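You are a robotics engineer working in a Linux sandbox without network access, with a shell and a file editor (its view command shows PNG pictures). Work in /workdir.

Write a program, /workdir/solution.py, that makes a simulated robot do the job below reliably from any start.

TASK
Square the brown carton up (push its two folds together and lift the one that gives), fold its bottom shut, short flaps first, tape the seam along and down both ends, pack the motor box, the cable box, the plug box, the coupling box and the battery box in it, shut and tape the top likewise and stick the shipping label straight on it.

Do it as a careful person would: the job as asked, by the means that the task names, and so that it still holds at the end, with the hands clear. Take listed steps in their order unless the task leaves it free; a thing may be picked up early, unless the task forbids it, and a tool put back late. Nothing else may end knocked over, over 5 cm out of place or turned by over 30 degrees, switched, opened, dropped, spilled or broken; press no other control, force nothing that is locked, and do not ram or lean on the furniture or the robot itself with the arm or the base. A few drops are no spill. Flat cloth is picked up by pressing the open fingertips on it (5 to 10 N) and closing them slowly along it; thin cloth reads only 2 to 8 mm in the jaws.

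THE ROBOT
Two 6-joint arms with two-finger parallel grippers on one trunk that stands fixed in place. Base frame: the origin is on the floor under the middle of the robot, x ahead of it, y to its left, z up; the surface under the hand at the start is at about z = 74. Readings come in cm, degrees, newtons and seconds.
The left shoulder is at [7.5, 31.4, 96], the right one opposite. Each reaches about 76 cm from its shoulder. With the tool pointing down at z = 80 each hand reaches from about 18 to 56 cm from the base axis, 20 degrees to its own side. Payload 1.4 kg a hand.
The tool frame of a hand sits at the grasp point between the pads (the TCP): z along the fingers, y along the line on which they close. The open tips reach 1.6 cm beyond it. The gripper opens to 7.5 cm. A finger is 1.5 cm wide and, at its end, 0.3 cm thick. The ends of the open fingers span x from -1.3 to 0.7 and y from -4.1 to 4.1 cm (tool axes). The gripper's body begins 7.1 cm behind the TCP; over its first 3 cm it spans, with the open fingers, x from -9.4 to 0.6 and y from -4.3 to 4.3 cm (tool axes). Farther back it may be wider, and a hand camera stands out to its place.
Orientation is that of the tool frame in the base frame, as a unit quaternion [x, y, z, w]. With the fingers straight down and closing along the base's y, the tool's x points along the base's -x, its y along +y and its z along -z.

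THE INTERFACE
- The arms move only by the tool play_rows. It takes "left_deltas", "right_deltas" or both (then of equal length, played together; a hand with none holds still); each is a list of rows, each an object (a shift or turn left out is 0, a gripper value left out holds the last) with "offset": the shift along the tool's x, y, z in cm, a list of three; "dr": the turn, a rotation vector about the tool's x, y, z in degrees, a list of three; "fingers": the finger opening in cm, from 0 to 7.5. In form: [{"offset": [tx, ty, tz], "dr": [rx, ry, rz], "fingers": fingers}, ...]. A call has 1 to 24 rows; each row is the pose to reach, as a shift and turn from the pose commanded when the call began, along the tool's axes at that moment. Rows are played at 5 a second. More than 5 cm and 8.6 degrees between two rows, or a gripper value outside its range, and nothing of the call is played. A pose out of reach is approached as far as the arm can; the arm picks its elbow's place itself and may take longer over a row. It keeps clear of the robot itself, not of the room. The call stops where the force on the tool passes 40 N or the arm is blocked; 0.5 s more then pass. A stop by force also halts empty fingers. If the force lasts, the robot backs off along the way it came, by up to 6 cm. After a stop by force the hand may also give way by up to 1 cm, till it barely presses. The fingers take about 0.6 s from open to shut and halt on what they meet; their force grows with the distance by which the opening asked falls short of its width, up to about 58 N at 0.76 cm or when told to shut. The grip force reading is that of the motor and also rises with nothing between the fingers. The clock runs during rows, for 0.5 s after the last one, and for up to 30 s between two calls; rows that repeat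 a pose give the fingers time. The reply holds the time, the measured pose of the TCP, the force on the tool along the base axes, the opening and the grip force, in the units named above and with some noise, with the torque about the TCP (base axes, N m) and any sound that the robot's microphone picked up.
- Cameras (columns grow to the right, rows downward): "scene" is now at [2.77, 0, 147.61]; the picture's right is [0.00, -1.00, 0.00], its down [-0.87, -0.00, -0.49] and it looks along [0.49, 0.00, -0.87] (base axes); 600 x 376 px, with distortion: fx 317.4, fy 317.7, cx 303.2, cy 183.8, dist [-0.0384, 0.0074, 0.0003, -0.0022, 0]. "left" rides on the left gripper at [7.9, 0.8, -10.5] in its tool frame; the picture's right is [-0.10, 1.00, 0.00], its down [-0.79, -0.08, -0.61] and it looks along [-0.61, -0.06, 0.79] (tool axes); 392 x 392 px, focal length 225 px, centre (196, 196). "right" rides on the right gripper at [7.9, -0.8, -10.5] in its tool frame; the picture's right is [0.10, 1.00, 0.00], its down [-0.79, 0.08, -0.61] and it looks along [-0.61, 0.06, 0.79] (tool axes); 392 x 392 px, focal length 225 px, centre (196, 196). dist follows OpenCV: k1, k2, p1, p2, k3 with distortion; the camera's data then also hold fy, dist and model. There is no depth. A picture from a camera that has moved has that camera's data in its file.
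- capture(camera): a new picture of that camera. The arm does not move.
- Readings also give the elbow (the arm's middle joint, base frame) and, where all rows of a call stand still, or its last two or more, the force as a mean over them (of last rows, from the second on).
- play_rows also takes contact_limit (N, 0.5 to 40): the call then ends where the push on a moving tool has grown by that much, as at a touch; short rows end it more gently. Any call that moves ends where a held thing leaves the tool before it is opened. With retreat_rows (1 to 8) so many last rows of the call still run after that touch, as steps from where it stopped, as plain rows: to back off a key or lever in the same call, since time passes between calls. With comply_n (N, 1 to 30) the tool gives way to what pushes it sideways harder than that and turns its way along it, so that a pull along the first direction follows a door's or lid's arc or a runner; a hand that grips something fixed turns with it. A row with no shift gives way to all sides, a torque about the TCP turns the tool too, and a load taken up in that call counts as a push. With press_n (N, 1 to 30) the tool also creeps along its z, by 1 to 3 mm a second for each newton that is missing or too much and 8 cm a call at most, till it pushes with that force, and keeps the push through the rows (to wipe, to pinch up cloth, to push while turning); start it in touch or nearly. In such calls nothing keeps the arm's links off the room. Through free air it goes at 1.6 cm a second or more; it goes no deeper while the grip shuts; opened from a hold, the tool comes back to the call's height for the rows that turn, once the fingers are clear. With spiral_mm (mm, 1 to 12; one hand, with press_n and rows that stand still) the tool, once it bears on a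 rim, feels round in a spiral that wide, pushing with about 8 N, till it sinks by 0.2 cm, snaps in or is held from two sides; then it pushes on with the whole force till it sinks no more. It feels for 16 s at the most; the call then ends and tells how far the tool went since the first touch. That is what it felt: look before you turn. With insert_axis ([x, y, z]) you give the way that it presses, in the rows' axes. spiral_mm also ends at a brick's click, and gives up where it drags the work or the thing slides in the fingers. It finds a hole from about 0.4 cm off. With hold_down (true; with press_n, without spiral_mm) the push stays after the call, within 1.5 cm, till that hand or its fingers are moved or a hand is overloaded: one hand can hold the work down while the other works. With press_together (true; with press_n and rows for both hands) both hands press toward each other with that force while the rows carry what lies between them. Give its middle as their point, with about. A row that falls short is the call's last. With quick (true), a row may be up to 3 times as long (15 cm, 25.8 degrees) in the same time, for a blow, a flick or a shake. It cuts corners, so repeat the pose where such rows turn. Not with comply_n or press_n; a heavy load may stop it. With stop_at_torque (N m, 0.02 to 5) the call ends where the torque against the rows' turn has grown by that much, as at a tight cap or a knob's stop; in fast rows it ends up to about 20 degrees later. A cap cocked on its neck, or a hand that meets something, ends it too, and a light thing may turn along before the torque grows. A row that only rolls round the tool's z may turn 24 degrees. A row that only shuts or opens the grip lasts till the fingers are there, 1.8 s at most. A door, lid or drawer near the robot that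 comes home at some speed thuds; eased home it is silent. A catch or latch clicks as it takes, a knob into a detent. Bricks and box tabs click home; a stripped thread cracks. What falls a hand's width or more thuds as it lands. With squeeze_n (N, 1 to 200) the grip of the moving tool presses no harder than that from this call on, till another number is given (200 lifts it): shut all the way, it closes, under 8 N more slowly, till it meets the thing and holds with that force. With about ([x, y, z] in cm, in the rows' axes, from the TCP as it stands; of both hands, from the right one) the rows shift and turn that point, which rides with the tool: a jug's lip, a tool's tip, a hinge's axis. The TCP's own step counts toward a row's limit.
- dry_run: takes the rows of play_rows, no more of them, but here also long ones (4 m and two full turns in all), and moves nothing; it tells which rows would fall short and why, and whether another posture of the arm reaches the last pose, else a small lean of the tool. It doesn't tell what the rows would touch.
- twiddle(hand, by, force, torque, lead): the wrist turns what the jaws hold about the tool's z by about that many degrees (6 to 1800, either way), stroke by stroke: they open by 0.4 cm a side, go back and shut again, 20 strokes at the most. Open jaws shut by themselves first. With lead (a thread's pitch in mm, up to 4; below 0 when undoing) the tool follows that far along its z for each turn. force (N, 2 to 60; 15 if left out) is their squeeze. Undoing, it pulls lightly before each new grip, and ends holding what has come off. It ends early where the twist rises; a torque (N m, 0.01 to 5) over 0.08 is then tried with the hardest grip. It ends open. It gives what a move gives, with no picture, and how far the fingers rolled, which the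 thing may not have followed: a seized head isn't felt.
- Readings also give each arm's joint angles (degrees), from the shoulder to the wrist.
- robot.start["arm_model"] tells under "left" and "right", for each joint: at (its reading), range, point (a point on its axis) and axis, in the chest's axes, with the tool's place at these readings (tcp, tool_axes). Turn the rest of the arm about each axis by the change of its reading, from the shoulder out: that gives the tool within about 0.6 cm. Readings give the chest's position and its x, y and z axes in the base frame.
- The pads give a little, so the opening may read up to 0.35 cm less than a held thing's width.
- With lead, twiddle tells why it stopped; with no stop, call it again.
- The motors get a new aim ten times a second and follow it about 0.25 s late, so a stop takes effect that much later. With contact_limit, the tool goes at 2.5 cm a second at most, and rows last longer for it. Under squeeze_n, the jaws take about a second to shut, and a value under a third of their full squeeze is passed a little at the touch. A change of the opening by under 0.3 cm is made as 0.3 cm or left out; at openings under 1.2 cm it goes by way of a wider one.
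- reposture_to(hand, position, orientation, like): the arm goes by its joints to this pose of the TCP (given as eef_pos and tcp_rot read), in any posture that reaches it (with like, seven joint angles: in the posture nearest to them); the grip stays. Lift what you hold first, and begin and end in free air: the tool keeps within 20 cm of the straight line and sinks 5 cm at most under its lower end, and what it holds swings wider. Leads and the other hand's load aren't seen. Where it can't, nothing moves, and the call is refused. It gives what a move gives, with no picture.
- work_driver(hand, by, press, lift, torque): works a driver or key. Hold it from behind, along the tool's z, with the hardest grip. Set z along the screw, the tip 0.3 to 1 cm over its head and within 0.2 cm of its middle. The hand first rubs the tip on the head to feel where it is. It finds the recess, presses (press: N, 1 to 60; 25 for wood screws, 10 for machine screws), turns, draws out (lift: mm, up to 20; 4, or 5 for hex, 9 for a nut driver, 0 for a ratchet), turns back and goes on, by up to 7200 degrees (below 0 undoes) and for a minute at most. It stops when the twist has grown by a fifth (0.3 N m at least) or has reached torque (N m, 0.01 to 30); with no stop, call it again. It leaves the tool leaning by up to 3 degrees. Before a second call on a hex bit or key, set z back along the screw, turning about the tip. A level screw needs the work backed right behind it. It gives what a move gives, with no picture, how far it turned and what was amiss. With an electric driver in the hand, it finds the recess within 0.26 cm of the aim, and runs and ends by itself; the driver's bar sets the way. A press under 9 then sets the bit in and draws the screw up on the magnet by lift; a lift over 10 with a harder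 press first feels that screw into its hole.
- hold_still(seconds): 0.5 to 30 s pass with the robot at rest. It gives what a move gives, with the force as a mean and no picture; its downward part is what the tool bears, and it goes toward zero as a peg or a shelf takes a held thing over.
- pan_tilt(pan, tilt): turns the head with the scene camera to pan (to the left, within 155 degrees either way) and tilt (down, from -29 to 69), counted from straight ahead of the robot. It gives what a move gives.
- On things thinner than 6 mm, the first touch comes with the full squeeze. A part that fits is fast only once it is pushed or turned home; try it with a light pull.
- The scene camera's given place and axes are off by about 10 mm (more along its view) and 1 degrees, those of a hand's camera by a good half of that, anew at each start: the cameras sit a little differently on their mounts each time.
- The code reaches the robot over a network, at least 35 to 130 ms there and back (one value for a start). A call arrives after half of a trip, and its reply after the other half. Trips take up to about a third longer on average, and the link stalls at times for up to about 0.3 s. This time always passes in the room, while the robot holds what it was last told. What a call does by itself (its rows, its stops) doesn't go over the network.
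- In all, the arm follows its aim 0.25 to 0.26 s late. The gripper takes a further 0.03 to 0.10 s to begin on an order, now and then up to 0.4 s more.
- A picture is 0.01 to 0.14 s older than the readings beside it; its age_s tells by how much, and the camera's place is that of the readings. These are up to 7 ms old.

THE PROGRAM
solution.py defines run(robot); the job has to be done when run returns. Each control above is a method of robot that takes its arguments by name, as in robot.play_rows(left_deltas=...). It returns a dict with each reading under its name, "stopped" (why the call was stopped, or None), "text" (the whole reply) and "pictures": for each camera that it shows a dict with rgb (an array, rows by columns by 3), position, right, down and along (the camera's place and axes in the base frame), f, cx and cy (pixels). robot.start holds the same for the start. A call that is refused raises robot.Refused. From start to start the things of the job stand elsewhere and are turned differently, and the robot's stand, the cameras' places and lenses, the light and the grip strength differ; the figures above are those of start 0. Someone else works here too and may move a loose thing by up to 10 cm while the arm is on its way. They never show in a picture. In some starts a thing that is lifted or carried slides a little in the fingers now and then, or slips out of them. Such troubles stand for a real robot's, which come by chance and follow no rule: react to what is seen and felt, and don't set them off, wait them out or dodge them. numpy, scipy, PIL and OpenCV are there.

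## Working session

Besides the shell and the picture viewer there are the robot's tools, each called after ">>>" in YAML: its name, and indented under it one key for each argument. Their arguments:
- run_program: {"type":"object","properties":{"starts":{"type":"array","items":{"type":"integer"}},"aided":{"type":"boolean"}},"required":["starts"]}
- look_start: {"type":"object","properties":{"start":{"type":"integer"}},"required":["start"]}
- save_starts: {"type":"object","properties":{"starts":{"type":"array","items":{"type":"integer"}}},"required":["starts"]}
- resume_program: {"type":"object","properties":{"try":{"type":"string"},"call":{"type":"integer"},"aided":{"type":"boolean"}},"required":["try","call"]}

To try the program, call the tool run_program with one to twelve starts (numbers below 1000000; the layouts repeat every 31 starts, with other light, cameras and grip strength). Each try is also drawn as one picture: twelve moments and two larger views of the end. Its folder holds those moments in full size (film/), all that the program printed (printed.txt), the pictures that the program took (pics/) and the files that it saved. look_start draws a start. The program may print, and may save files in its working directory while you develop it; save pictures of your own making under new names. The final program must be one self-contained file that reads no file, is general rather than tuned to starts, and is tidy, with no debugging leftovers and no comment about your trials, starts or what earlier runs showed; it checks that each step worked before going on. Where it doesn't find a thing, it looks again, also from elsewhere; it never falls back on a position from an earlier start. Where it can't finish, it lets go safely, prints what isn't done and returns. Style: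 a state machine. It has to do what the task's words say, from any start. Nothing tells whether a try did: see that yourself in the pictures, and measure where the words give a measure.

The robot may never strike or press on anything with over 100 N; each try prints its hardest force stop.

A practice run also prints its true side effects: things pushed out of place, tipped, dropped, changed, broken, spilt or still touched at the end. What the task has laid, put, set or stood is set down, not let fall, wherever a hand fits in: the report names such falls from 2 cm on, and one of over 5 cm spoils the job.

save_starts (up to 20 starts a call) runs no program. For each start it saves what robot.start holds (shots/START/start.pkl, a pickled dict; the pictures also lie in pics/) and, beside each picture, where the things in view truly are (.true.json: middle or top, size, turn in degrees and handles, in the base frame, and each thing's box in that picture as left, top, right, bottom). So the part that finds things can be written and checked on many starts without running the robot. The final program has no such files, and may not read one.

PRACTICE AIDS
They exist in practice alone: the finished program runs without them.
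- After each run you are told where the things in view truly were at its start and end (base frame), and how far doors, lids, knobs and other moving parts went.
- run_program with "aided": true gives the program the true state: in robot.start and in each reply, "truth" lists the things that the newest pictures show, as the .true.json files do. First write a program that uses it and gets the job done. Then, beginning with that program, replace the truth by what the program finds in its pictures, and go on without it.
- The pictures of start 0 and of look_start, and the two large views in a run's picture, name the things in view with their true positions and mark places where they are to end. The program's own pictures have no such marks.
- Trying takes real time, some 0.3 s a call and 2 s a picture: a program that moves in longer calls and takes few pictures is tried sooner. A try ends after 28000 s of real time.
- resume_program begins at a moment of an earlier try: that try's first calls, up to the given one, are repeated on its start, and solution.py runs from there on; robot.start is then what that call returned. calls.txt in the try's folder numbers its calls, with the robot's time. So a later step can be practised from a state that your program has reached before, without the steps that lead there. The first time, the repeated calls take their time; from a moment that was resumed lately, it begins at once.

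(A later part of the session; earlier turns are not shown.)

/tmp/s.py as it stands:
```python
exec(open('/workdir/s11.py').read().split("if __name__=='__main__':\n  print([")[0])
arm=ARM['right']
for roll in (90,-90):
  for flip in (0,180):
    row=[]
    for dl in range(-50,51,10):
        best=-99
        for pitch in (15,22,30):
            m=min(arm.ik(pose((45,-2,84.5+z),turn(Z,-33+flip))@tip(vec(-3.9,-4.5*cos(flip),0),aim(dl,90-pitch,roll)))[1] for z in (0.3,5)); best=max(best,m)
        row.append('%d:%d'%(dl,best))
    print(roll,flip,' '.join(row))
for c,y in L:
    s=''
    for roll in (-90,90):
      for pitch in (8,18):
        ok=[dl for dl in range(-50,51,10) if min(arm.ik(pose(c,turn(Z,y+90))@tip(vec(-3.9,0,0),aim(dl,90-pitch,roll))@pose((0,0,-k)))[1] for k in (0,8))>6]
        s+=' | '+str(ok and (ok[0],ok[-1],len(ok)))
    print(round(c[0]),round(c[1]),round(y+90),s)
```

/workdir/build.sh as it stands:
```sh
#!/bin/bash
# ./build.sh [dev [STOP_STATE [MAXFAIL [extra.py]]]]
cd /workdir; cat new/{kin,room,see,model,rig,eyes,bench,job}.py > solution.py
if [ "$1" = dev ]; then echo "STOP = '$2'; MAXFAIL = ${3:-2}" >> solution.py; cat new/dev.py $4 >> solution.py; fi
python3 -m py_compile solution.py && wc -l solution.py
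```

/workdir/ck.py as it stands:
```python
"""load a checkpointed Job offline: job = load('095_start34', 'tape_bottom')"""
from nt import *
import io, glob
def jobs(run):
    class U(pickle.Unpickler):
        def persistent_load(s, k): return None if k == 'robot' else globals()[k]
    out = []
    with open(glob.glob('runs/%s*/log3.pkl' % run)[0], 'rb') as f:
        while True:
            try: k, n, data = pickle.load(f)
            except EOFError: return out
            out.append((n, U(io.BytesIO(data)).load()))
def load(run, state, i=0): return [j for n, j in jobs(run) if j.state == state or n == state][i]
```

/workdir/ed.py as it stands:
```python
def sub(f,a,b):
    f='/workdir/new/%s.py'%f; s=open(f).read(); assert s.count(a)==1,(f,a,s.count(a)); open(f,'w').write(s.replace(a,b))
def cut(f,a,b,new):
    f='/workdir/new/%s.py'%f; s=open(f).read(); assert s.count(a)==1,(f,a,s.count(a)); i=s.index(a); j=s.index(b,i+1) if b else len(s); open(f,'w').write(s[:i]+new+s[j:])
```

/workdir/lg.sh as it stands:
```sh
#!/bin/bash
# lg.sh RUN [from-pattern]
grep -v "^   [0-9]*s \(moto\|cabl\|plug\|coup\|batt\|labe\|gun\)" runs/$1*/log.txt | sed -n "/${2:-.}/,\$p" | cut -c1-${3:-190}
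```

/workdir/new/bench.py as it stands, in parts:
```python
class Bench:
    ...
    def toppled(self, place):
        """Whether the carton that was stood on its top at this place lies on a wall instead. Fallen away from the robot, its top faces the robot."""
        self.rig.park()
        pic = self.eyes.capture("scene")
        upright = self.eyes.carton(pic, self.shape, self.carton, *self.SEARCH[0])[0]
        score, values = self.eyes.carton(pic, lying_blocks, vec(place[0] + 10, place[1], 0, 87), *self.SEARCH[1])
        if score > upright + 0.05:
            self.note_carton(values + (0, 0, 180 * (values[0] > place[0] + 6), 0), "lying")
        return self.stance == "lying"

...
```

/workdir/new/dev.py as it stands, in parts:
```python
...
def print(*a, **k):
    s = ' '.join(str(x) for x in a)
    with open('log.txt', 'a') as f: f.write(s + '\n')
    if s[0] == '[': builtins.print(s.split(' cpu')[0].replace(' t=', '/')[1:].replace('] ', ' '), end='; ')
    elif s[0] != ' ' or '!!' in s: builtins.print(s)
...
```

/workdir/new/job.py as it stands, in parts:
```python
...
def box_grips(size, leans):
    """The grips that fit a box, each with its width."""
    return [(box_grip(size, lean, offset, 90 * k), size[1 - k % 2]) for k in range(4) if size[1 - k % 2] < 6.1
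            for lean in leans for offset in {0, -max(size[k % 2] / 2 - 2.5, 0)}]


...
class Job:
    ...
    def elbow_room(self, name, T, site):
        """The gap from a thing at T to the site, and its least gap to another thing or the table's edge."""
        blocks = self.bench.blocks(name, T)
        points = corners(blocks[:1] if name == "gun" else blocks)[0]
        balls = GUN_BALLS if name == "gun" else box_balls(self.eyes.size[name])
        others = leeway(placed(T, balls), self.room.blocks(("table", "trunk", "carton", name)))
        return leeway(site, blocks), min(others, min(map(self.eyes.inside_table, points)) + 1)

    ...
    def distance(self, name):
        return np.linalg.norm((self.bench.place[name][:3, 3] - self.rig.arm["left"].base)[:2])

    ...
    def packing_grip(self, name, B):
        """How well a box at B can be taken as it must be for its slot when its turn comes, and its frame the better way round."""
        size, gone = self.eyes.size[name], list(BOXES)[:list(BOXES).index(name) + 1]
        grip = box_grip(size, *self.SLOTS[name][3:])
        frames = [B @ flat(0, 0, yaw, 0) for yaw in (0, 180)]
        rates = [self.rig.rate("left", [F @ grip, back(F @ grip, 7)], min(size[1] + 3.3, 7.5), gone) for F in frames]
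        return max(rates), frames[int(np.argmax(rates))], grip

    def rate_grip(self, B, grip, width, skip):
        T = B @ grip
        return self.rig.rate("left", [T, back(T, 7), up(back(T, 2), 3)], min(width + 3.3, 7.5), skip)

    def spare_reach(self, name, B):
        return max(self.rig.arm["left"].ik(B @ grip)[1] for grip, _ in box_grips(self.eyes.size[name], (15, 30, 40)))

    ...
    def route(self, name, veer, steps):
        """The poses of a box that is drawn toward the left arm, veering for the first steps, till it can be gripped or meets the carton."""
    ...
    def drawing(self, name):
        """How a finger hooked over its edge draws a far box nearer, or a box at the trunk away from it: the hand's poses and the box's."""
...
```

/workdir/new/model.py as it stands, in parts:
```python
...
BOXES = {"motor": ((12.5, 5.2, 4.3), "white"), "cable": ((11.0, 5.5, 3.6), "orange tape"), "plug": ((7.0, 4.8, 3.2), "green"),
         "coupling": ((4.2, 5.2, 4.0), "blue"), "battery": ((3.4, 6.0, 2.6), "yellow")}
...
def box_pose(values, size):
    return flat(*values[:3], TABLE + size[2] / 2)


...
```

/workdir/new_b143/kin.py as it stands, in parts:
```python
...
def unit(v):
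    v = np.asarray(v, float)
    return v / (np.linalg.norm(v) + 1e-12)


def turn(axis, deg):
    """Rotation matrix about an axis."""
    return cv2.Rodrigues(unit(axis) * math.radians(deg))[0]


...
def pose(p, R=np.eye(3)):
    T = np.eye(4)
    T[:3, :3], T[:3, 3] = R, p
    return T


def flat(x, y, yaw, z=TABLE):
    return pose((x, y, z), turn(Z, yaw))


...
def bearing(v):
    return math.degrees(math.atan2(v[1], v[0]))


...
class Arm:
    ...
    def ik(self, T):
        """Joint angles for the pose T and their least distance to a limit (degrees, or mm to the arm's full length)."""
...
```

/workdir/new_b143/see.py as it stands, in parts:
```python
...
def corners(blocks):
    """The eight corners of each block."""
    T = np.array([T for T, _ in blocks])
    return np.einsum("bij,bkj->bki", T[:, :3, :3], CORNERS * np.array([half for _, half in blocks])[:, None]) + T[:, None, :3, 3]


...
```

```bash
cd /workdir && cat > e_.py <<'E'
from ed import *
sub('bench','if score > upright + 0.05:','if score > max(0.55, upright - 0.1):')
E
python3 e_.py; ./build.sh; cat nt.py | head -30; cat runs/143_start66/printed.txt | head -40; ls runs/143_start66/pics | tail -20; cat > t66.py <<'E'
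from ck import *
for n,j in jobs('143_start66'):
    print(n,j.state,{k:np.round([*v[:2,3],bearing(v[:3,0])],1).tolist() for k,v in j.bench.place.items()}, np.round(j.bench.carton,1) if j.bench.carton is not None else None)
E
python3 t66.py
```

```text
2046 solution.py
import json, pickle, glob, time, warnings
for _f in ('kin','room','see','model','rig','eyes','bench','job'): exec(compile(open('/workdir/new/%s.py'%_f).read(),_f,'exec'))
np.set_printoptions(precision=2, suppress=True, linewidth=170)
def loadp(png):
    d=json.load(open(png[:-4]+'.json')); d['rgb']=cv2.imread(png)[...,::-1]
    first=png[:png.rindex('/')]+'/000_'+png.split('_')[-1]
    return Picture(d,None if first==png or not glob.glob(first) else TEAL(first))
import functools
TEAL=functools.cache(lambda f: loadp(f).teal)
def overlay(pic,px,S=3,im=None,col=(255,0,255)):
    im=cv2.resize(pic.rgb[...,::-1],None,fx=S,fy=S,interpolation=cv2.INTER_CUBIC) if im is None else im
    ends,t,n=pic.outline(px,2)
    for p in between(px,ends,t): cv2.circle(im,tuple(int(round(v)) for v in (p+0.5)*S-0.5),1,col,-1)
    return im
_st=pickle.load(open('/workdir/shots/17/start.pkl','rb'))
ARM={h:Arm(_st['arm_model'][h],np.array(_st['chest position'])) for h in HANDS}
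1/1 calibrate; 57/96 survey; 61/100 stage_gun; 84/129 clear; 102/156 clear; 122/183 clear; 145/214 clear; 156/235 clear; 174/263 clear; 185/283 clear; 197/306 clear; Could not make room for the carton: the cable box cannot be got at.
205/318 clear; Could not make room for the carton: the cable box cannot be got at.
212/325 clear; Could not make room for the carton: the cable box cannot be got at.
218/330 clear; 186_scene.json
186_scene.png
188_left.json
188_left.png
193_left.json
193_left.png
204_scene.json
204_scene.png
210_left.json
210_left.png
217_scene.json
217_scene.png
223_left.json
223_left.png
230_scene.json
230_scene.png
236_scene.json
236_scene.png
243_scene.json
243_scene.png
1 calibrate {} None
57 survey {} [ 48.5  -4.8 -14.5   2. ]
61 stage_gun {'gun': [49.4, -43.8, 0.9], 'label': [77.0, -35.6, -2.0], 'motor': [51.8, 30.1, 142.8], 'cable': [70.7, 3.6, 166.3], 'plug': [70.5, 18.7, 14.2], 'coupling': [43.5, 15.0, 107.9], 'battery': [59.4, 20.1, 77.8]} [ 48.5  -4.8 -14.4   0.7]
84 clear {'label': [77.0, -35.6, -2.1], 'motor': [51.8, 30.1, 142.9], 'cable': [70.7, 3.6, 166.4], 'plug': [70.5, 18.7, 14.5], 'coupling': [43.5, 15.0, 107.7], 'battery': [59.4, 20.0, 77.1], 'gun': [43.4, -54.0, 35.1]} [ 48.5  -4.8 -14.3   0.7]
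102 clear {'label': [77.0, -35.6, -2.1], 'motor': [51.9, 30.1, 143.0], 'cable': [70.7, 3.6, 166.5], 'plug': [70.5, 18.7, 14.3], 'battery': [59.4, 20.0, 76.9], 'gun': [43.4, -54.0, 35.1], 'coupling': [36.9, 38.8, -164.0]} [ 48.5  -4.8 -14.3   0.7]
122 clear {'label': [77.0, -35.6, -2.1], 'cable': [70.7, 3.6, 166.6], 'plug': [70.5, 18.7, 14.3], 'battery': [59.3, 20.0, 77.0], 'gun': [43.4, -54.0, 35.1], 'coupling': [37.1, 38.2, -163.1], 'motor': [47.0, 46.5, 172.0]} [ 48.5  -4.9 -14.3   0.6]
145 clear {'label': [77.0, -35.6, -2.1], 'cable': [70.7, 3.7, 166.4], 'plug': [70.5, 18.7, 14.6], 'gun': [43.4, -54.0, 35.1], 'coupling': [37.1, 38.2, -163.4], 'motor': [46.8, 45.5, 172.4], 'battery': [53.1, 33.0, 4.0]} [ 48.5  -4.9 -14.3   0.6]
156 clear {'label': [77.0, -35.6, -2.1], 'cable': [70.7, 3.6, 166.4], 'plug': [66.6, 19.4, 14.4], 'gun': [43.4, -54.0, 35.1], 'coupling': [37.1, 38.2, -163.6], 'motor': [46.8, 45.5, 172.2], 'battery': [53.1, 32.5, 3.8]} [ 48.5  -4.8 -14.3   0.7]
174 clear {'label': [77.0, -35.6, -2.1], 'cable': [70.7, 3.6, 166.4], 'gun': [43.4, -54.0, 35.1], 'coupling': [37.1, 38.2, -163.4], 'motor': [46.8, 45.5, 172.2], 'battery': [53.1, 32.5, 3.7], 'plug': [58.4, 39.1, 40.0]} [ 48.5  -4.9 -14.3   0.6]
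185 clear {'label': [77.0, -35.6, -2.1], 'cable': [66.9, 7.8, 166.5], 'gun': [43.4, -54.0, 35.1], 'coupling': [37.1, 38.2, -163.6], 'motor': [46.8, 45.5, 172.2], 'battery': [53.3, 32.6, 4.1], 'plug': [57.8, 37.7, 40.4]} [ 48.5  -4.9 -14.3   0.6]
197 clear {'label': [77.0, -35.6, -2.2], 'cable': [63.4, 8.0, 157.5], 'gun': [43.4, -54.0, 35.1], 'coupling': [37.1, 38.2, -163.6], 'motor': [46.8, 45.5, 172.1], 'battery': [53.4, 32.7, 5.8], 'plug': [57.8, 37.7, 41.0]} [ 48.5  -4.8 -14.3   0.6]
205 clear {'label': [77.0, -35.6, -2.1], 'cable': [63.5, 8.2, 156.6], 'gun': [43.4, -54.0, 35.1], 'coupling': [37.1, 38.2, -163.8], 'motor': [46.8, 45.5, 172.1], 'battery': [53.5, 32.7, 7.7], 'plug': [57.8, 37.7, 40.7]} [ 48.5  -4.8 -14.3   0.6]
212 clear {'label': [77.0, -35.6, -2.1], 'cable': [63.4, 8.2, 156.4], 'gun': [43.4, -54.0, 35.1], 'coupling': [37.1, 38.2, -163.6], 'motor': [46.8, 45.5, 172.1], 'battery': [53.5, 32.7, 8.6], 'plug': [57.7, 37.7, 41.0]} [ 48.5  -4.8 -14.3   0.6]
218 clear {'label': [77.0, -35.6, -2.1], 'cable': [63.5, 8.2, 156.4], 'gun': [43.4, -54.0, 35.1], 'coupling': [37.1, 38.2, -164.0], 'motor': [46.8, 45.5, 172.1], 'battery': [53.5, 32.7, 8.2], 'plug': [57.8, 37.7, 40.8]} [ 48.5  -4.8 -14.3   0.6]
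```

```bash
cd /workdir && cat new/model.py; sed -n 1,267p new/rig.py
```

```text
# The carton's frame lies at its middle, with x along the long walls. Flaps are listed in the order of FLAPS.
FLAPS = {"right": (-Y, 8.7, 5.05), "far": (X, 12.17, 4.65), "left": (Y, 8.7, 5.05), "near": (-X, 12.17, 4.65)}
OPEN, SHUT = (0, 0, 0, 0), (90, 90, 90, 90)
MIDDLE = {"bottom up": TABLE + 13.55, "upright": TABLE + 5.25}
LID, FLOOR = 5.27, -4.45

# Size (along the fingers, across them, height) and colour, in the order of packing.
BOXES = {"motor": ((12.5, 5.2, 4.3), "white"), "cable": ((11.0, 5.5, 3.6), "orange tape"), "plug": ((7.0, 4.8, 3.2), "green"),
         "coupling": ((4.2, 5.2, 4.0), "blue"), "battery": ((3.4, 6.0, 2.6), "yellow")}
WEIGHT = {"motor": 4.6, "cable": 1.8, "plug": 0.85, "coupling": 0.75, "battery": 0.35, "gun": 4.5}

# The gun's frame: x from the handle to the nose, z along the roll's axle, which stands upright on the table.
GUN_HEIGHT = TABLE + 2.9
HUB, HANDLE, ROLLER = vec(3.62, 1.15, 0), vec(-8.72, -1.44, 0), vec(13.9, -4.65, 0)
GUN_BALLS = np.array([(*HUB, 6.0), (9.5, -2.5, 0, 3.2), (13.5, -4.2, 0, 3.2)] + [(x, -1.44, 0, 1.8) for x in (-4, -7.5, -11, -14)])

# The label's frame: x along it, away from the end that sticks out of the feeder.
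LABEL, LABEL_HEIGHT = (11.4, 7.6, 0.02), TABLE + 7.5


def carton_blocks(C, corner, upper, lower):
    """The carton's walls and flaps. corner is the angle between two walls; a flap's angle is 90 when it is shut."""
    d, n = vec(-cos(corner), sin(corner), 0), vec(sin(corner), cos(corner), 0)
    long, short = 8.5 * d + (0.06 + 0.14 * cos(corner)) * Y, 12 * X + 0.17 * cos(corner) * n
    walls = ((-long, -Y, 24.0), (short, n, 17.0), (long, Y, 24.0), (-short, -n, 17.0))
    blocks = []
    for (middle, out, width), (_, _, hinge), angles in zip(walls, FLAPS.values(), zip(upper, lower)):
        along = vec(-out[1], out[0], 0)
        blocks.append(block(C @ pose(middle, np.array([out, along, Z]).T), (0.38, width, 2 * hinge)))
        for end, angle in zip((Z, -Z), angles):
            run, face = end * cos(angle) - out * sin(angle), out * cos(angle) + end * sin(angle)
            blocks.append(block(C @ pose(middle + end * hinge + 4.25 * run, np.array([face, along, run]).T), (0.38, width - 0.6, 8.5)))
    return blocks


def lying(x, y, yaw, corner):
    """The frame of a carton that lies on a long wall, whose middle is at x, y; its top points along yaw."""
    return flat(x, y, yaw) @ pose((0, -8.5 * cos(corner), 0.39 + 8.5 * sin(corner)), np.column_stack([Y, Z, X]))


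def lying_blocks(values):
    return carton_blocks(lying(*values), values[3], OPEN, OPEN)


def standing(values, stance):
    return flat(*values[:3], MIDDLE[stance])


def standing_blocks(values, stance):
    """values: the carton's place and yaw, its corner angle and the angles of its upper flaps."""
    return carton_blocks(standing(values, stance), values[3], values[4:], OPEN if stance == "bottom up" else SHUT)


def box_balls(size):
    a, b, h = vec(*size) / 2 - 1
    return np.array([(x, y, z, 1.3) for x in np.linspace(-a, a, 2 + int(a)) for y in (-b, b) for z in (-h, h)])


def box_pose(values, size):
    return flat(*values[:3], TABLE + size[2] / 2)


def gun_blocks(G):
    return [block(G @ pose(HUB), (10.8, 10.8, 5.8)), block(G @ pose(HANDLE), (12.6, 2.2, 3)), block(G @ pose((12, -3, 0)), (6.5, 5.5, 5.8))]


def disc(T, radius, height):
    """A disc, made of strips."""
    return [block(T @ flat(0, 0, angle, 0), (2 * radius * cos(5), 2 * radius * sin(5), height)) for angle in range(0, 180, 10)]


def red_parts(G):
    """The gun's handle and the face of its hub."""
    return [block(G @ pose(HANDLE), (12.4, 2.05, 2.6))] + disc(G @ pose(HUB + 2.45 * Z), 3.56, 0.1)


def tape_roll(G):
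    return disc(G @ pose(HUB), 5.33, 4.8)


def bright_parts(G):
    """The gun's handle, its roll and the tape from there to the roller, these two with the side plate behind them."""
    plate = G @ pose(-0.2 * Z)
    return red_parts(G)[:1] + disc(plate @ pose(HUB), 5.33, 5.2) + [block(plate @ flat(10.8, -2.6, -33, 0), (7, 1.5, 5.2))]


def feeder_blocks(L):
    return [block(L @ pose((2.7, 0, -3.8)), (11, 11.5, 7.5))]


class Rig:
    """The robot's arms, driven by true poses in the base frame.

    The joints are soft, so each command leads its goal by what friction, the load and the wanted push will take."""
    STIFFNESS = np.radians([80, 80, 80, 10, 10, 10])
    FRICTION, DRAG = vec(0.47, 0.33, 0.42, 0.9, 0.9, 0.9), vec(0.14, 0.14, 0.15, 0.6, 0.6, 0.6)
    SAG = vec(0, 0.08, 0.3, 0, 0, 0)
    FLEX, PLAY = vec(0, 0.08, 0.1, 0.35, 0.35, 0.3), vec(0.15, 0.1, 0.03, 0.08, 0.12, 0.05)
    ZEROED = vec(0, 17, 80, 82, 90, 0)
    PARKED = vec(-50, 0, 110, 60, 90, 0)

    def __init__(self, robot):
        self.robot = robot
        chest = np.array(robot.start["chest position"], float)
        self.ideal, self.arm = ({h: Arm(robot.start["arm_model"][h], chest) for h in HANDS} for _ in range(2))
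        self.room = Room(self.arm)
        self.bias, self.slack, self.trim = ({h: np.zeros(6) for h in HANDS} for _ in range(3))
        self.push = {h: NONE for h in HANDS}
        self.point = {h: TIP for h in HANDS}
        self.load = {h: (0.0, NONE) for h in HANDS}
        self.motors, self.angles, self.now, self.opening = {}, {}, {}, {}
        self.read(robot.start)
        self.goal, self.sent = dict(self.angles), dict(self.motors)
        self.unsure = set(HANDS)

    def read(self, reply):
        for h in HANDS:
            if h + "_joint angles" in reply:
                self.motors[h] = np.array(reply[h + "_joint angles"], float)[Arm.USED] + self.bias[h]
                self.angles[h] = self.motors[h] + self.give(h, self.motors[h])
                self.now[h] = self.arm[h].fk(self.angles[h])
                self.opening[h] = reply[h + "_opening"]
        return reply

    def shift(self, hand, bias):
        """Where the arm's foot lies for these errors of its joints, given that the tool is read right in the posture of its zeroing."""
        return (self.ideal[hand].fk(self.ZEROED) - self.ideal[hand].fk(self.ZEROED + bias))[:3, 3]

    def correct(self, hand, bias, shift):
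        """From now on take the joints to lie this far from their readings, and the arm's foot this far from its model's."""
        arm, change = self.arm[hand], bias - self.bias[hand]
        arm.lo, arm.hi, arm.base = arm.lo + change, arm.hi + change, self.ideal[hand].base + shift
        for angles in (self.bias, self.motors, self.angles, self.goal, self.sent):
            angles[hand] = angles[hand] + change
        self.now[hand] = arm.fk(self.angles[hand])

    def aimed(self, hand):
        return self.arm[hand].fk(self.goal[hand])

    def lag(self, hand):
        """How far the hand's working point is from its goal."""
        return apply(self.now[hand], self.point[hand]) - apply(self.aimed(hand), self.point[hand])

    def carry(self, hand, balls=(), weight=0.0, centre=NONE, point=TIP):
        """Take note of what the hand holds, in the tool's axes; by default, nothing."""
        self.room.held[hand] = np.reshape(balls, (-1, 4))
        self.load[hand], self.point[hand] = (weight, centre), point

    def burden(self, hand, q):
        """The joint torques that bear the load."""
        arm, (weight, centre) = self.arm[hand], self.load[hand]
        return arm.torques(q, apply(arm.fk(q), centre), weight * Z)

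    def weight(self, hand, q):
        """The joint torques that bear the arm itself and the load."""
        arm = self.arm[hand]
        own = arm.torques(q, apply(arm.fk(q), (-2, 0, -11)), 7.5 * Z) + arm.torques(q, arm.joints(q)[1:3].mean(0), 18 * Z) * (0, 1, 1, 0, 0, 0)
        return own + self.burden(hand, q)

    def give(self, hand, q):
        """How far the links lie from the motors' angles: they bend under the weight and trail by their play."""
        return -self.FLEX * self.weight(hand, q) - self.PLAY * self.slack[hand]

    def lead(self, hand, q, push, most_give=9.0):
        """The joint command that holds the arm at q while it pushes with this force, or with as much as the joints are let to give."""
        arm = self.arm[hand]
        torque = arm.torques(q, apply(arm.fk(q), self.point[hand]), push)
        torque /= max(1, np.abs(torque / self.STIFFNESS).max() / most_give)
        friction = (self.FRICTION + self.DRAG * np.abs(torque + self.weight(hand, q))) * self.slack[hand]
        ahead = (torque + self.burden(hand, q)) / self.STIFFNESS + friction - self.SAG - self.give(hand, q) + self.trim[hand]
        q = np.clip(q + ahead, arm.lo + 0.5, arm.hi - 0.5)
        straight = max(0, 4 - arm.bend + self.bias[hand][2] - q[2])
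        return q + straight * vec(0, -0.5, 1, -0.5, 0, 0)

    def play(self, commands, fingers=None, **options):
        """Send joint commands as rows, with rows put between where a step is too long."""
        def told(h, q):
            return self.ideal[h].fk(q - self.bias[h])
        rows = {h: [self.sent[h]] for h in commands}
        for ends in zip(*commands.values()):
            steps = [gap(told(h, rows[h][-1]), told(h, q)) for h, q in zip(commands, ends)]
            n = max(1, math.ceil(max(max(d / 4.6, a / 8.0) for d, a in steps)))
            for h, q in zip(commands, ends):
                rows[h] += list(np.linspace(rows[h][-1], q, n + 1)[1:])
        for i in range(1, len(next(iter(rows.values()))), 24):
            deltas = {}
            for h, path in rows.items():
                steps = [inv(told(h, self.sent[h])) @ told(h, q) for q in path[i:i + 24]]
                grip = {"fingers": float(min(fingers[h], 7.5))} if fingers and h in fingers else {}
                deltas[h + "_deltas"] = [dict(grip, offset=D[:3, 3].tolist(), dr=rotvec(D[:3, :3]).tolist()) for D in steps]
            try:
                reply = self.read(self.robot.play_rows(**deltas, **options))
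            except self.robot.Refused as refusal:
                self.break_off(refusal, ())
            if reply["stopped"]:
                self.break_off(reply["stopped"], HANDS)
            if any("out of reach" in key for key in reply):
                self.break_off("out of reach", rows)
            self.sent.update({h: path[i:i + 24][-1] for h, path in rows.items()})

    def break_off(self, why, halted):
        """Give up the goals after a move that was cut short. The robot now holds the halted arms where they stand."""
        self.sent.update({h: self.motors[h] for h in halted})
        for h in HANDS:
            self.goal[h], self.push[h], self.slack[h], self.trim[h] = self.angles[h], NONE, np.zeros(6), np.zeros(6)
        self.unsure = set(HANDS)
        raise Trouble("a move was cut short (%s)" % why)

    def run(self, angles, pushes=None, fingers=None, most_give=9.0):
        """Lead the arms through these joint angles, one row each."""
        commands = {h: [] for h in angles}
        for h, path in angles.items():
            for i, q in enumerate(path):
                self.slack[h] = np.clip(self.slack[h] + (q - self.goal[h]) / 0.25, -1, 1)
                self.trim[h] = self.trim[h] * np.exp(-np.abs(q - self.goal[h]) / 3)
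                self.goal[h], self.push[h] = q, pushes[h][i] if pushes else NONE
                commands[h].append(self.lead(h, q, self.push[h], most_give))
        self.play(commands, fingers)

    def solve(self, hand, T):
        q, margin = self.arm[hand].ik(T)
        if margin < -4:
            raise Trouble("the %s hand cannot reach %s" % (hand, T[:3, 3].round()))
        return q

    def follow(self, paths, step=1.5, deg=5.0, push=None, fingers=None, **options):
        """Go straight through way poses, the hands in time with each other. push gives a force for all poses or for each."""
        angles, pushes = {h: [] for h in paths}, {h: [] for h in paths}
        last = {h: (self.aimed(h), self.push[h]) for h in paths}
        for i in range(len(next(iter(paths.values())))):
            ends = {h: (paths[h][i], np.broadcast_to(push[h], (len(paths[h]), 3))[i] if push else NONE) for h in paths}
            sizes = [(*gap(last[h][0], ends[h][0]), np.linalg.norm(ends[h][1] - last[h][1])) for h in paths]
            n = max(1, math.ceil(max(max(d / step, a / deg, f / 3) for d, a, f in sizes) - 1e-6))
            for h, t in itertools.product(paths, np.arange(1, n + 1) / n):
                angles[h].append(self.solve(h, blend(last[h][0], ends[h][0], t)))
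                pushes[h].append(last[h][1] * (1 - t) + ends[h][1] * t)
            last = ends
        self.run(angles, pushes, fingers, **options)

    def press(self, forces):
        """Change the push of the hands where they are."""
        self.follow({h: [self.aimed(h)] for h in forces}, push=forces)

    def gauge(self, hand, opening, skip=(), alone=True):
        other = OTHER[hand]
        return self.room.gauge(hand, opening, None if alone else self.room.balls(other, self.goal[other], self.opening[other]), skip)

    def rate(self, hand, poses, opening=0.0, skip=()):
        """How well the arm can take these poses: 24 when far from its joints' limits and 2 cm clear of things, below 0 if it cannot."""
        Q = []
        margin = 20
        for T in poses:
            q, spare = self.arm[hand].ik(T)
            Q.append(q)
            margin = min(margin, spare)
            if margin < 0:
                return margin - 100
        gaps = self.gauge(hand, opening, skip)(np.array(Q))
        clear = 10 * min(gaps[:, 2:].min(), gaps[..., 1:].min(), 2)
        return min(margin, clear) * (1 + max(margin, clear) / 100)

    def travel(self, goals, fingers=None):
        """Bring the hands to these poses or joint angles by clear ways, together where they keep apart."""
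        goals = {h: g if g.ndim == 1 else self.solve(h, g) for h, g in goals.items()}
        rows = {}
        for h, q in goals.items():
            gaps = self.gauge(h, max(self.opening[h], (fingers or {}).get(h, 0)), alone=len(goals) == 2)
            rows[h] = self.pace(h, self.room.way(h, self.goal[h], q, gaps))
        if len(rows) == 2:
            n = max(len(r) for r in rows.values())
            rows = {h: np.vstack([r] + [r[-1]] * (n - len(r))) for h, r in rows.items()}
            apart = self.apart(rows["left"], rows["right"])
            if apart.min() < min(4, apart[0] - 0.5, apart[-1] - 0.5):
                for h in HANDS if self.apart(rows["left"][0], goals["right"]).min() < 4 else HANDS[::-1]:
                    self.travel({h: goals[h]}, fingers)
                return
        self.run(rows, fingers=fingers)

    def apart(self, left, right, opening=7.5):
        """The gap between the arms, for each pair of their sets of angles."""
        left, right = np.broadcast_arrays(left, right)
        return self.room.gauge("left", opening, self.room.balls("right", right, opening))(left)[..., -1].min(1)

    def pace(self, hand, corners):
        """Rows along a way that start and stop gently."""
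        Q = np.vstack([corners[0]] + [self.room.line(a, b, 1.0)[1:] for a, b in zip(corners, corners[1:])])
        _, tcp, R = self.arm[hand].frames(Q)
        turned = np.degrees(Rot.from_matrix(R[:-1].transpose(0, 2, 1) @ R[1:]).magnitude())
        along = np.append(0, np.cumsum(np.maximum(np.linalg.norm(np.diff(tcp, axis=0), axis=1) / 3.8, turned / 6.5) + 1e-6))
        n = math.ceil(along[-1]) + 2
        speed = np.minimum(np.minimum(np.arange(n) + 1, n - np.arange(n)) / 3, 1)
        return np.column_stack([np.interp(np.cumsum(speed) / speed.sum() * along[-1], along, q) for q in Q.T])

    def settle(self, *hands):
        """In free air, take out what is left between the goal and the pose reached.

        A command that would stand far ahead of the resting tool is left out: the robot would take the arm for blocked."""
        for _ in range(3):
            commands = {}
            for h in (h for h in hands if np.linalg.norm(self.lag(h)) > 0.25):
                error, trim, slack = self.goal[h] - self.angles[h], self.trim[h], self.slack[h]
                behind, past = error * slack >= 0, (error * slack < 0) & (np.abs(error) > 0.3)
                self.trim[h], self.slack[h] = trim + (0.8 * behind - 0.3 * past) * error, np.where(past, -np.sign(slack), slack)
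                q = self.lead(h, self.goal[h], self.push[h])
                if gap(self.arm[h].fk(q), self.arm[h].fk(self.motors[h]))[0] < 5.8:
                    commands[h] = [q] * 2
                else:
                    self.trim[h], self.slack[h] = trim, slack
            if commands:
                self.play(commands)
        if any(np.linalg.norm(self.lag(h)) > 4 for h in hands):
            self.break_off("the arm stays far from its goal", ())

    def reach(self, goals, fingers=None):
        self.travel(goals, fingers)
        self.settle(*goals)

    def grip(self, hand, opening, rows=3, **options):
        """The arm is told to move by a hair: told to stand still as it lets go, the robot would drop the command's lead."""
        self.play({hand: [self.sent[hand] + 0.02] * rows}, {hand: opening}, **options)

    def wait(self, seconds):
        self.read(self.robot.hold_still(seconds=seconds))

    def park(self, *hands):
        """Put the arms aside, out of the head's view. There a command that has got out of step is set anew."""
        goals = {h: self.PARKED for h in hands or HANDS if np.abs(self.goal[h] - self.PARKED).max() > 1}
        if goals:
            self.travel(goals)
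        self.unsure.update(h for h in hands or HANDS if np.abs(self.sent[h] - self.motors[h]).max() > 4)
        for h in self.unsure.intersection(hands or HANDS):
            q = self.sent[h] - self.bias[h]
            T = self.ideal[h].fk(q)
            self.read(self.robot.reposture_to(hand=h, position=T[:3, 3].tolist(), orientation=Rot.from_matrix(T[:3, :3]).as_quat().tolist(),
                                              like=np.insert(q, 2, 0).tolist()))
            self.unsure.remove(h)

    def back_off(self, hand):
        """Stop pushing and move up and away from whatever the hand is near, and most of all from the robot itself."""
        gaps = self.gauge(hand, self.opening[hand], alone=False)
        self.goal[hand] = self.angles[hand]
        steps = [2 * unit(d) for d in itertools.product((-1, 0, 1), (-1, 0, 1), (0, 1)) if any(d)]
        path = [self.now[hand]]
        for _ in range(10):
            poses = [pose(step) @ path[-1] for step in steps]
            Q, margins = zip(*(self.arm[hand].ik(T) for T in poses))
            crowding = np.maximum(3 - gaps(np.array(Q)), 0).max(1)
            crowding = crowding.sum(1) + 3 * crowding[:, [1, 2, -2, -1]].sum(1)
            best = int(np.argmin(crowding - 0.3 * np.array(steps)[:, 2] + 100 * (np.array(margins) < 0)))
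            if margins[best] < 0 or not crowding.any():
                break
            path.append(poses[best])
            if not crowding[best]:
                break
        self.follow({hand: path})
```

View /workdir/runs/143_start66/pics/243_scene.png

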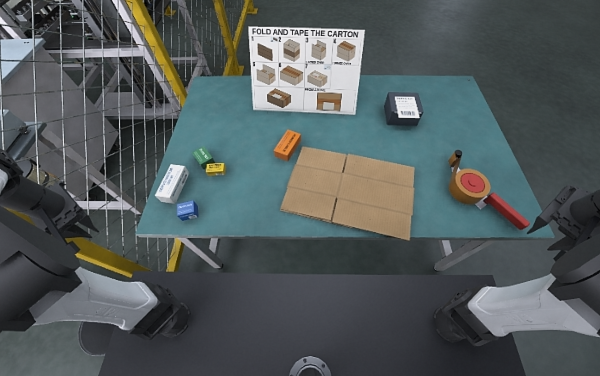

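```bash
cd /workdir && cat > t66.py <<'E'
from ck import *
j=load('143_start66',197)
b=j.bench; name='cable'; B=b.place[name]; arm=j.rig.arm['left']
print(j.distance(name), j.spare_reach(name,B))
farther = pose(1.5 * unit(B[:3, 3] - arm.base)) @ B
for g,w in box_grips(j.eyes.size[name], (-30, -15, 0, 15, 30, 40, 45)):
    m=arm.ik(farther@g)[1]
    if m>-5: print(np.round(g[:3,3],1), np.round(g[:3,2],2), w, round(m,1), round(j.rate_grip(B,g,w,[name]),1), round(j.rate_grip(B,g,w,[name,'carton']),1), round(j.rate_grip(B,g,w,BOXES),1))
for veer, steps in [(0, 0), *itertools.product((-20, -40, -55), (2, 4, 7, 13))]:
    r=j.route(name,veer,steps); print(veer,steps,len(r), r[-1][:2,3], j.spare_reach(name,r[-1]))
print(j.drawing(name) is None)
print(corners(j.room.things['carton']).reshape(-1,3)[:, :2].max(0))
site=j.site()
print(j.elbow_room(name,B,site))
E
python3 t66.py
```

```text
62.09373238372839 57.81684174406061
[ 3.  -0.   0.5] [-0.5   0.   -0.87] 5.5 11.2 7.7 22.5 7.7
[0.  0.  0.3] [-0.64  0.   -0.77] 5.5 20.6 3.6 20.9 3.6
[ 3.  -0.   0.3] [-0.64  0.   -0.77] 5.5 50.6 7.2 20.9 7.2
[0.  0.  0.3] [-0.71  0.   -0.71] 5.5 38.7 4.4 19.1 4.4
[ 3.  -0.   0.3] [-0.71  0.   -0.71] 5.5 56.6 7.8 19.1 7.8
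0 0 3 [59.67  9.39] 65.79651369309445
-20 2 3 [60.36 10.57] 65.3156911328502
-20 4 3 [60.36 10.57] 65.3156911328502
-20 7 3 [60.36 10.57] 65.3156911328502
-20 13 3 [60.36 10.57] 65.3156911328502
-40 2 3 [61.4  11.45] 63.95373695690268
-40 4 3 [61.4  11.45] 63.95373695690268
-40 7 3 [61.4  11.45] 63.95373695690268
-40 13 3 [61.4  11.45] 63.95373695690268
-55 2 3 [62.36 11.85] 62.41415967577681
-55 4 3 [62.36 11.85] 62.41415967577681
-55 7 3 [62.36 11.85] 62.41415967577681
-55 13 3 [62.36 11.85] 62.41415967577681
False
[64.47  9.84]
(np.float64(-2.8120359470905285), np.float64(12.276190020323877))
```

```bash
cd /workdir && ./lg.sh 143_start66 "" 200 | tail -50; cat > t66.py <<'E'
from ck import *
for n in (197,205,212,218):
    j=load('143_start66',n)
    b=j.bench; name='cable'; B=b.place[name]; arm=j.rig.arm['left']
    print(n,B[:3,3],len(j.grips(name,[name])), len(j.grips(name,BOXES)))
    site=j.site()
    grips, spots = j.grips(name, [name])[:6], []
    base=arm.base
    for r, angle, yaw in itertools.product(range(21, 55, 3), range(-8, 66, 6), range(-60, 91, 30)) if grips else ():
        S = box_pose((*(base + turn(Z, angle) @ (r * X))[:2], angle + yaw), j.eyes.size[name])
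        free, apart = j.elbow_room(name, S, site)
        if free > 1.2 and apart > 1.5 and S[1, 3] > 24:
            rate = j.packing_grip(name, S)[0]
            spots.append((rate,S, max(j.rate_grip(S @ flat(0, 0, y, 0), g, w, [name]) for (g,w) in grips for y in (0,180))))
    print(len(spots), sorted([(round(a,1),round(c,1),S[:2,3].round().tolist(),round(bearing(S[:3,0]))) for a,S,c in spots],key=lambda s:-min(s[:2]))[:8])
E
python3 t66.py
```

```text
[1 t=1] calibrate cpu1
[57 t=96] survey cpu5
   60s carton [ 48  -5 -14   1]  q0.98
[61 t=100] stage_gun cpu7
   62s carton [ 48  -5 -14   1]  q0.97
   63s carton [ 48  -5 -14   1]  q0.97
   66H gun(49 -44 1) q0.91
   83s carton [ 48  -5 -14   1]  q0.98
[84 t=129] clear cpu9
   85s carton [ 48  -5 -14   1]  q0.98
   89H coup(44 15 108) q0.92
   94 held coupling [ 0.1 -0.1  0.1] [ 0.9 -1.  -0.3] q0.81
[102 t=156] clear cpu10
   104s carton [ 48  -5 -14   1]  q0.98
   106H moto(52 31 143) q0.98
   113 held motor [ 0.6 -0.1  0.1] [ 0.3  1.5 -0.9] q0.98
[122 t=183] clear cpu12
   124s carton [ 48  -5 -14   1]  q0.98
   129H batt(60 20 74) q0.95
   137 held battery [ 0.2 -0.1 -0.3] [ 0.3 -7.8 -0.2] q0.76
[145 t=214] clear cpu13
   147s carton [ 48  -5 -14   1]  q0.98
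   153H plug(71 19 14) q0.93
[156 t=235] clear cpu14
   159s carton [ 48  -5 -14   1]  q0.98
   161H plug(67 20 14) q0.95
   166 held plug [ 0.3 -0.1  0. ] [-0.2  0.1  0.3] q0.74
[174 t=263] clear cpu15
   176s carton [ 48  -5 -14   1]  q0.98
   182H cabl(71 4 166) q0.85
[185 t=283] clear cpu16
   188s carton [ 48  -5 -14   1]  q0.97
   194H cabl(68 7 156) q0.80
[197 t=306] clear cpu17
   200s carton [ 48  -5 -14   1]  q0.97
Could not make room for the carton: the cable box cannot be got at.
[205 t=318] clear cpu18
   206s carton [ 48  -5 -14   1]  q0.97
Could not make room for the carton: the cable box cannot be got at.
[212 t=325] clear cpu19
   213s carton [ 48  -5 -14   1]  q0.97
Could not make room for the carton: the cable box cannot be got at.
[218 t=330] clear cpu20
197 [63.41  8.   75.8 ] 3 3
0 []
205 [63.47  8.23 75.8 ] 5 5
0 []
212 [63.45  8.22 75.8 ] 5 5
0 []
218 [63.45  8.22 75.8 ] 5 5
0 []
```

```bash
cd /workdir && cat > t66.py <<'E'
from ck import *
j=load('143_start66',205)
b=j.bench; name='cable'; B=b.place[name]; arm=j.rig.arm['left']; base=arm.base
site=j.site()
print(j.eyes.table if hasattr(j.eyes,'table') else [k for k in j.eyes.__dict__])
print({k:len(v) for k,v in j.room.things.items()})
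for x in range(75,24,-3):
    row=''
    for y in range(62,10,-3):
        best=None
        for yaw in range(0,180,30):
            S=box_pose((x,y,yaw),j.eyes.size[name]); f,a=j.elbow_room(name,S,site)
            if best is None or min(f-1.2,a-1.5)>best[0]: best=(min(f-1.2,a-1.5),f,a,S)
        row+=' %3s'%('%d'%max(j.packing_grip(name,best[3])[0],-9) if best[0]>0 else 's' if best[1]<1.2 else 'o')
    print('%3d'%x,row)
print('   ',''.join(' %3d'%y for y in range(62,10,-3)))
E
python3 t66.py; grep -n "def inside_table" -A8 new/eyes.py; grep -n "def surroundings" -A28 new/eyes.py
```

```text
[[[107.62 -69.03]]

 [[107.04  50.77]]

 [[106.33  51.98]]

 [[105.62  53.2 ]]

 [[104.91  53.48]]

 [[103.5   53.6 ]]

 [[ 94.74  54.11]]

 [[ 76.91  54.8 ]]

 [[ 34.2   54.46]]

 [[ 30.93  54.22]]

 [[ 30.61  54.1 ]]

 [[ 30.3   53.07]]

 [[ 29.96  19.53]]

 [[ 29.87  -5.3 ]]

 [[ 29.7  -55.33]]

 [[ 29.71 -55.62]]

 [[ 29.71 -55.91]]

 [[ 29.73 -58.23]]

 [[ 29.81 -66.89]]

 [[ 29.85 -72.08]]

 [[ 29.86 -72.36]]

 [[ 30.18 -73.95]]

 [[ 30.48 -74.11]]

 [[ 31.41 -74.28]]

 [[ 63.93 -74.53]]

 [[ 73.16 -74.58]]

 [[ 93.52 -74.67]]

 [[104.06 -74.48]]

 [[106.16 -74.3 ]]

 [[106.87 -73.66]]

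 [[107.59 -72.57]]

 [[107.59 -72.12]]]
{'table': 1, 'trunk': 3, 'fixtures': 2, 'carton': 12, 'label': 1, 'cable': 1, 'gun': 3, 'coupling': 1, 'motor': 1, 'battery': 1, 'plug': 1}
 75    o   o   o   o  -9  -9  -9  -9  -9  -9  -9  -9  -9  -9  -9  -9  -9  -9
 72    o   o   o   o  -9  -9  -9  -9  -9  -9  -9  -9  -9  -9  -9  -9  -9  -9
 69    o   o   o   o  -9  -9  -9  -9  -9  -9  -9  -9  -9  -9  -9  -9  -9  -9
 66    o   o   o   o  -9  -9  -9  -9   o  -9  -9  -9  -9  -9  -9  -9  -9   s
 63    o   o   o   o  -9  -9   o   o   o   o   o  -9  -9  -9  -9  -9  -9   s
 60    o   o   o   o   o   o   o   o   o   o   o   o  -9  -9  -9  -9   s   s
 57    o   o   o   o   o   o   o   o   o   o   o   o   s  13  -9   s   s   s
 54    o   o   o   o   o   o   o   o   o   o   o   s   s   s   s   s   s   s
 51    o   o   o   o   o   o   o   o   o   s   s   s   s   s   s   s   s   s
 48    o   o   o   o   o   o   o   o   o   s   s   s   s   s   s   s   s   s
 45    o   o   o   o   o   o   o   o   o   s   s   s   s   s   s   s   s   s
 42    o   o   o   o   o   o   o   o   o   s   s   s   s   s   s   s   s   s
 39    o   o   o   o   o   o   o   o   o   s   s   s   s   s   s   s   s   s
 36    o   o   o   o   o   o   o   o   o   s   s   s   s   s   s   s   s   s
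 33    o   o   o   o   o   o   o   o   o   o   o   s   s   s   s   s   s   s
 30    o   o   o   o   o   o   o   o   o   o   o   s   s   s   s   s   s   s
 27    o   o   o   o   o   o   o   o   o   o   o   s   s   s   s   s   s   s
      62  59  56  53  50  47  44  41  38  35  32  29  26  23  20  17  14  11
130:    def inside_table(self, p):
131-        return cv2.pointPolygonTest(self.table, (float(p[0]), float(p[1])), True)
132-
133-    def middles(self, pic, colours, height, areas, taken=(), glare=""):
134-        """Where on the table the patches of these colours lie whose size, in square cm, is in the given range; not in the blocks taken.
135-
136-        glare names colours that part of a patch may show instead."""
137-        for px in pic.patches(colours + glare):
138-            p = pic.on_level(px.mean(0), height)
118:    def surroundings(self, pic):
119-        """Note the table's outline, the fence that runs along its left side and the white board that stands at its back."""
120-        self.table = cv2.convexHull(pic.on_level(np.vstack(pic.patches("table", 1500)), TABLE)[:, :2].astype(np.float32))
121-        fixtures = self.rig.room.things["fixtures"] = [block(pose((60, self.table[..., 1].max() + self.FENCE + 10, 100)), (240, 20, 200))]
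122-        for px in pic.patches("white", 2500):
123-            p = pic.on_level(px, TABLE)
124-            foot = p[p[:, 0] < np.percentile(p[:, 0], 1) + 8]
125-            if foot[:, 0].min() > 55:
126-                x, (low, high) = np.percentile(foot[:, 0], 3), np.percentile(foot[:, 1], (0, 100))
127-                fixtures.append(block(pose((x + 12, (low + high) / 2, TABLE + 15)), (24, high - low, 30)))
128-                break
129-
130-    def inside_table(self, p):
131-        return cv2.pointPolygonTest(self.table, (float(p[0]), float(p[1])), True)
132-
133-    def middles(self, pic, colours, height, areas, taken=(), glare=""):
134-        """Where on the table the patches of these colours lie whose size, in square cm, is in the given range; not in the blocks taken.
135-
136-        glare names colours that part of a patch may show instead."""
137-        for px in pic.patches(colours + glare):
138-            p = pic.on_level(px.mean(0), height)
139-            area = len(px) * (apply(inv(pic.T), p)[2] / pic.f[0]) ** 2
140-            if areas[0] < area < areas[1] and sample(pic.mask(colours), px).sum() > 6:
141-                if self.inside_table(p) > -2 and not (taken and distances(p, taken).min() < 1):
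142-                    yield tuple((2 * p[:2]).round() / 2)
143-
144-    def carton(self, pic, shape, guess, spread, angles):
145-        """How well the carton's shape fits, and its values: near the guess or else, with one of these corner angles, wherever its colour is."""
146-        sight, reaches = (pic, self.CARD, "table white"), (20, 14, 9, 6, 4, 3, 2, 2)
```

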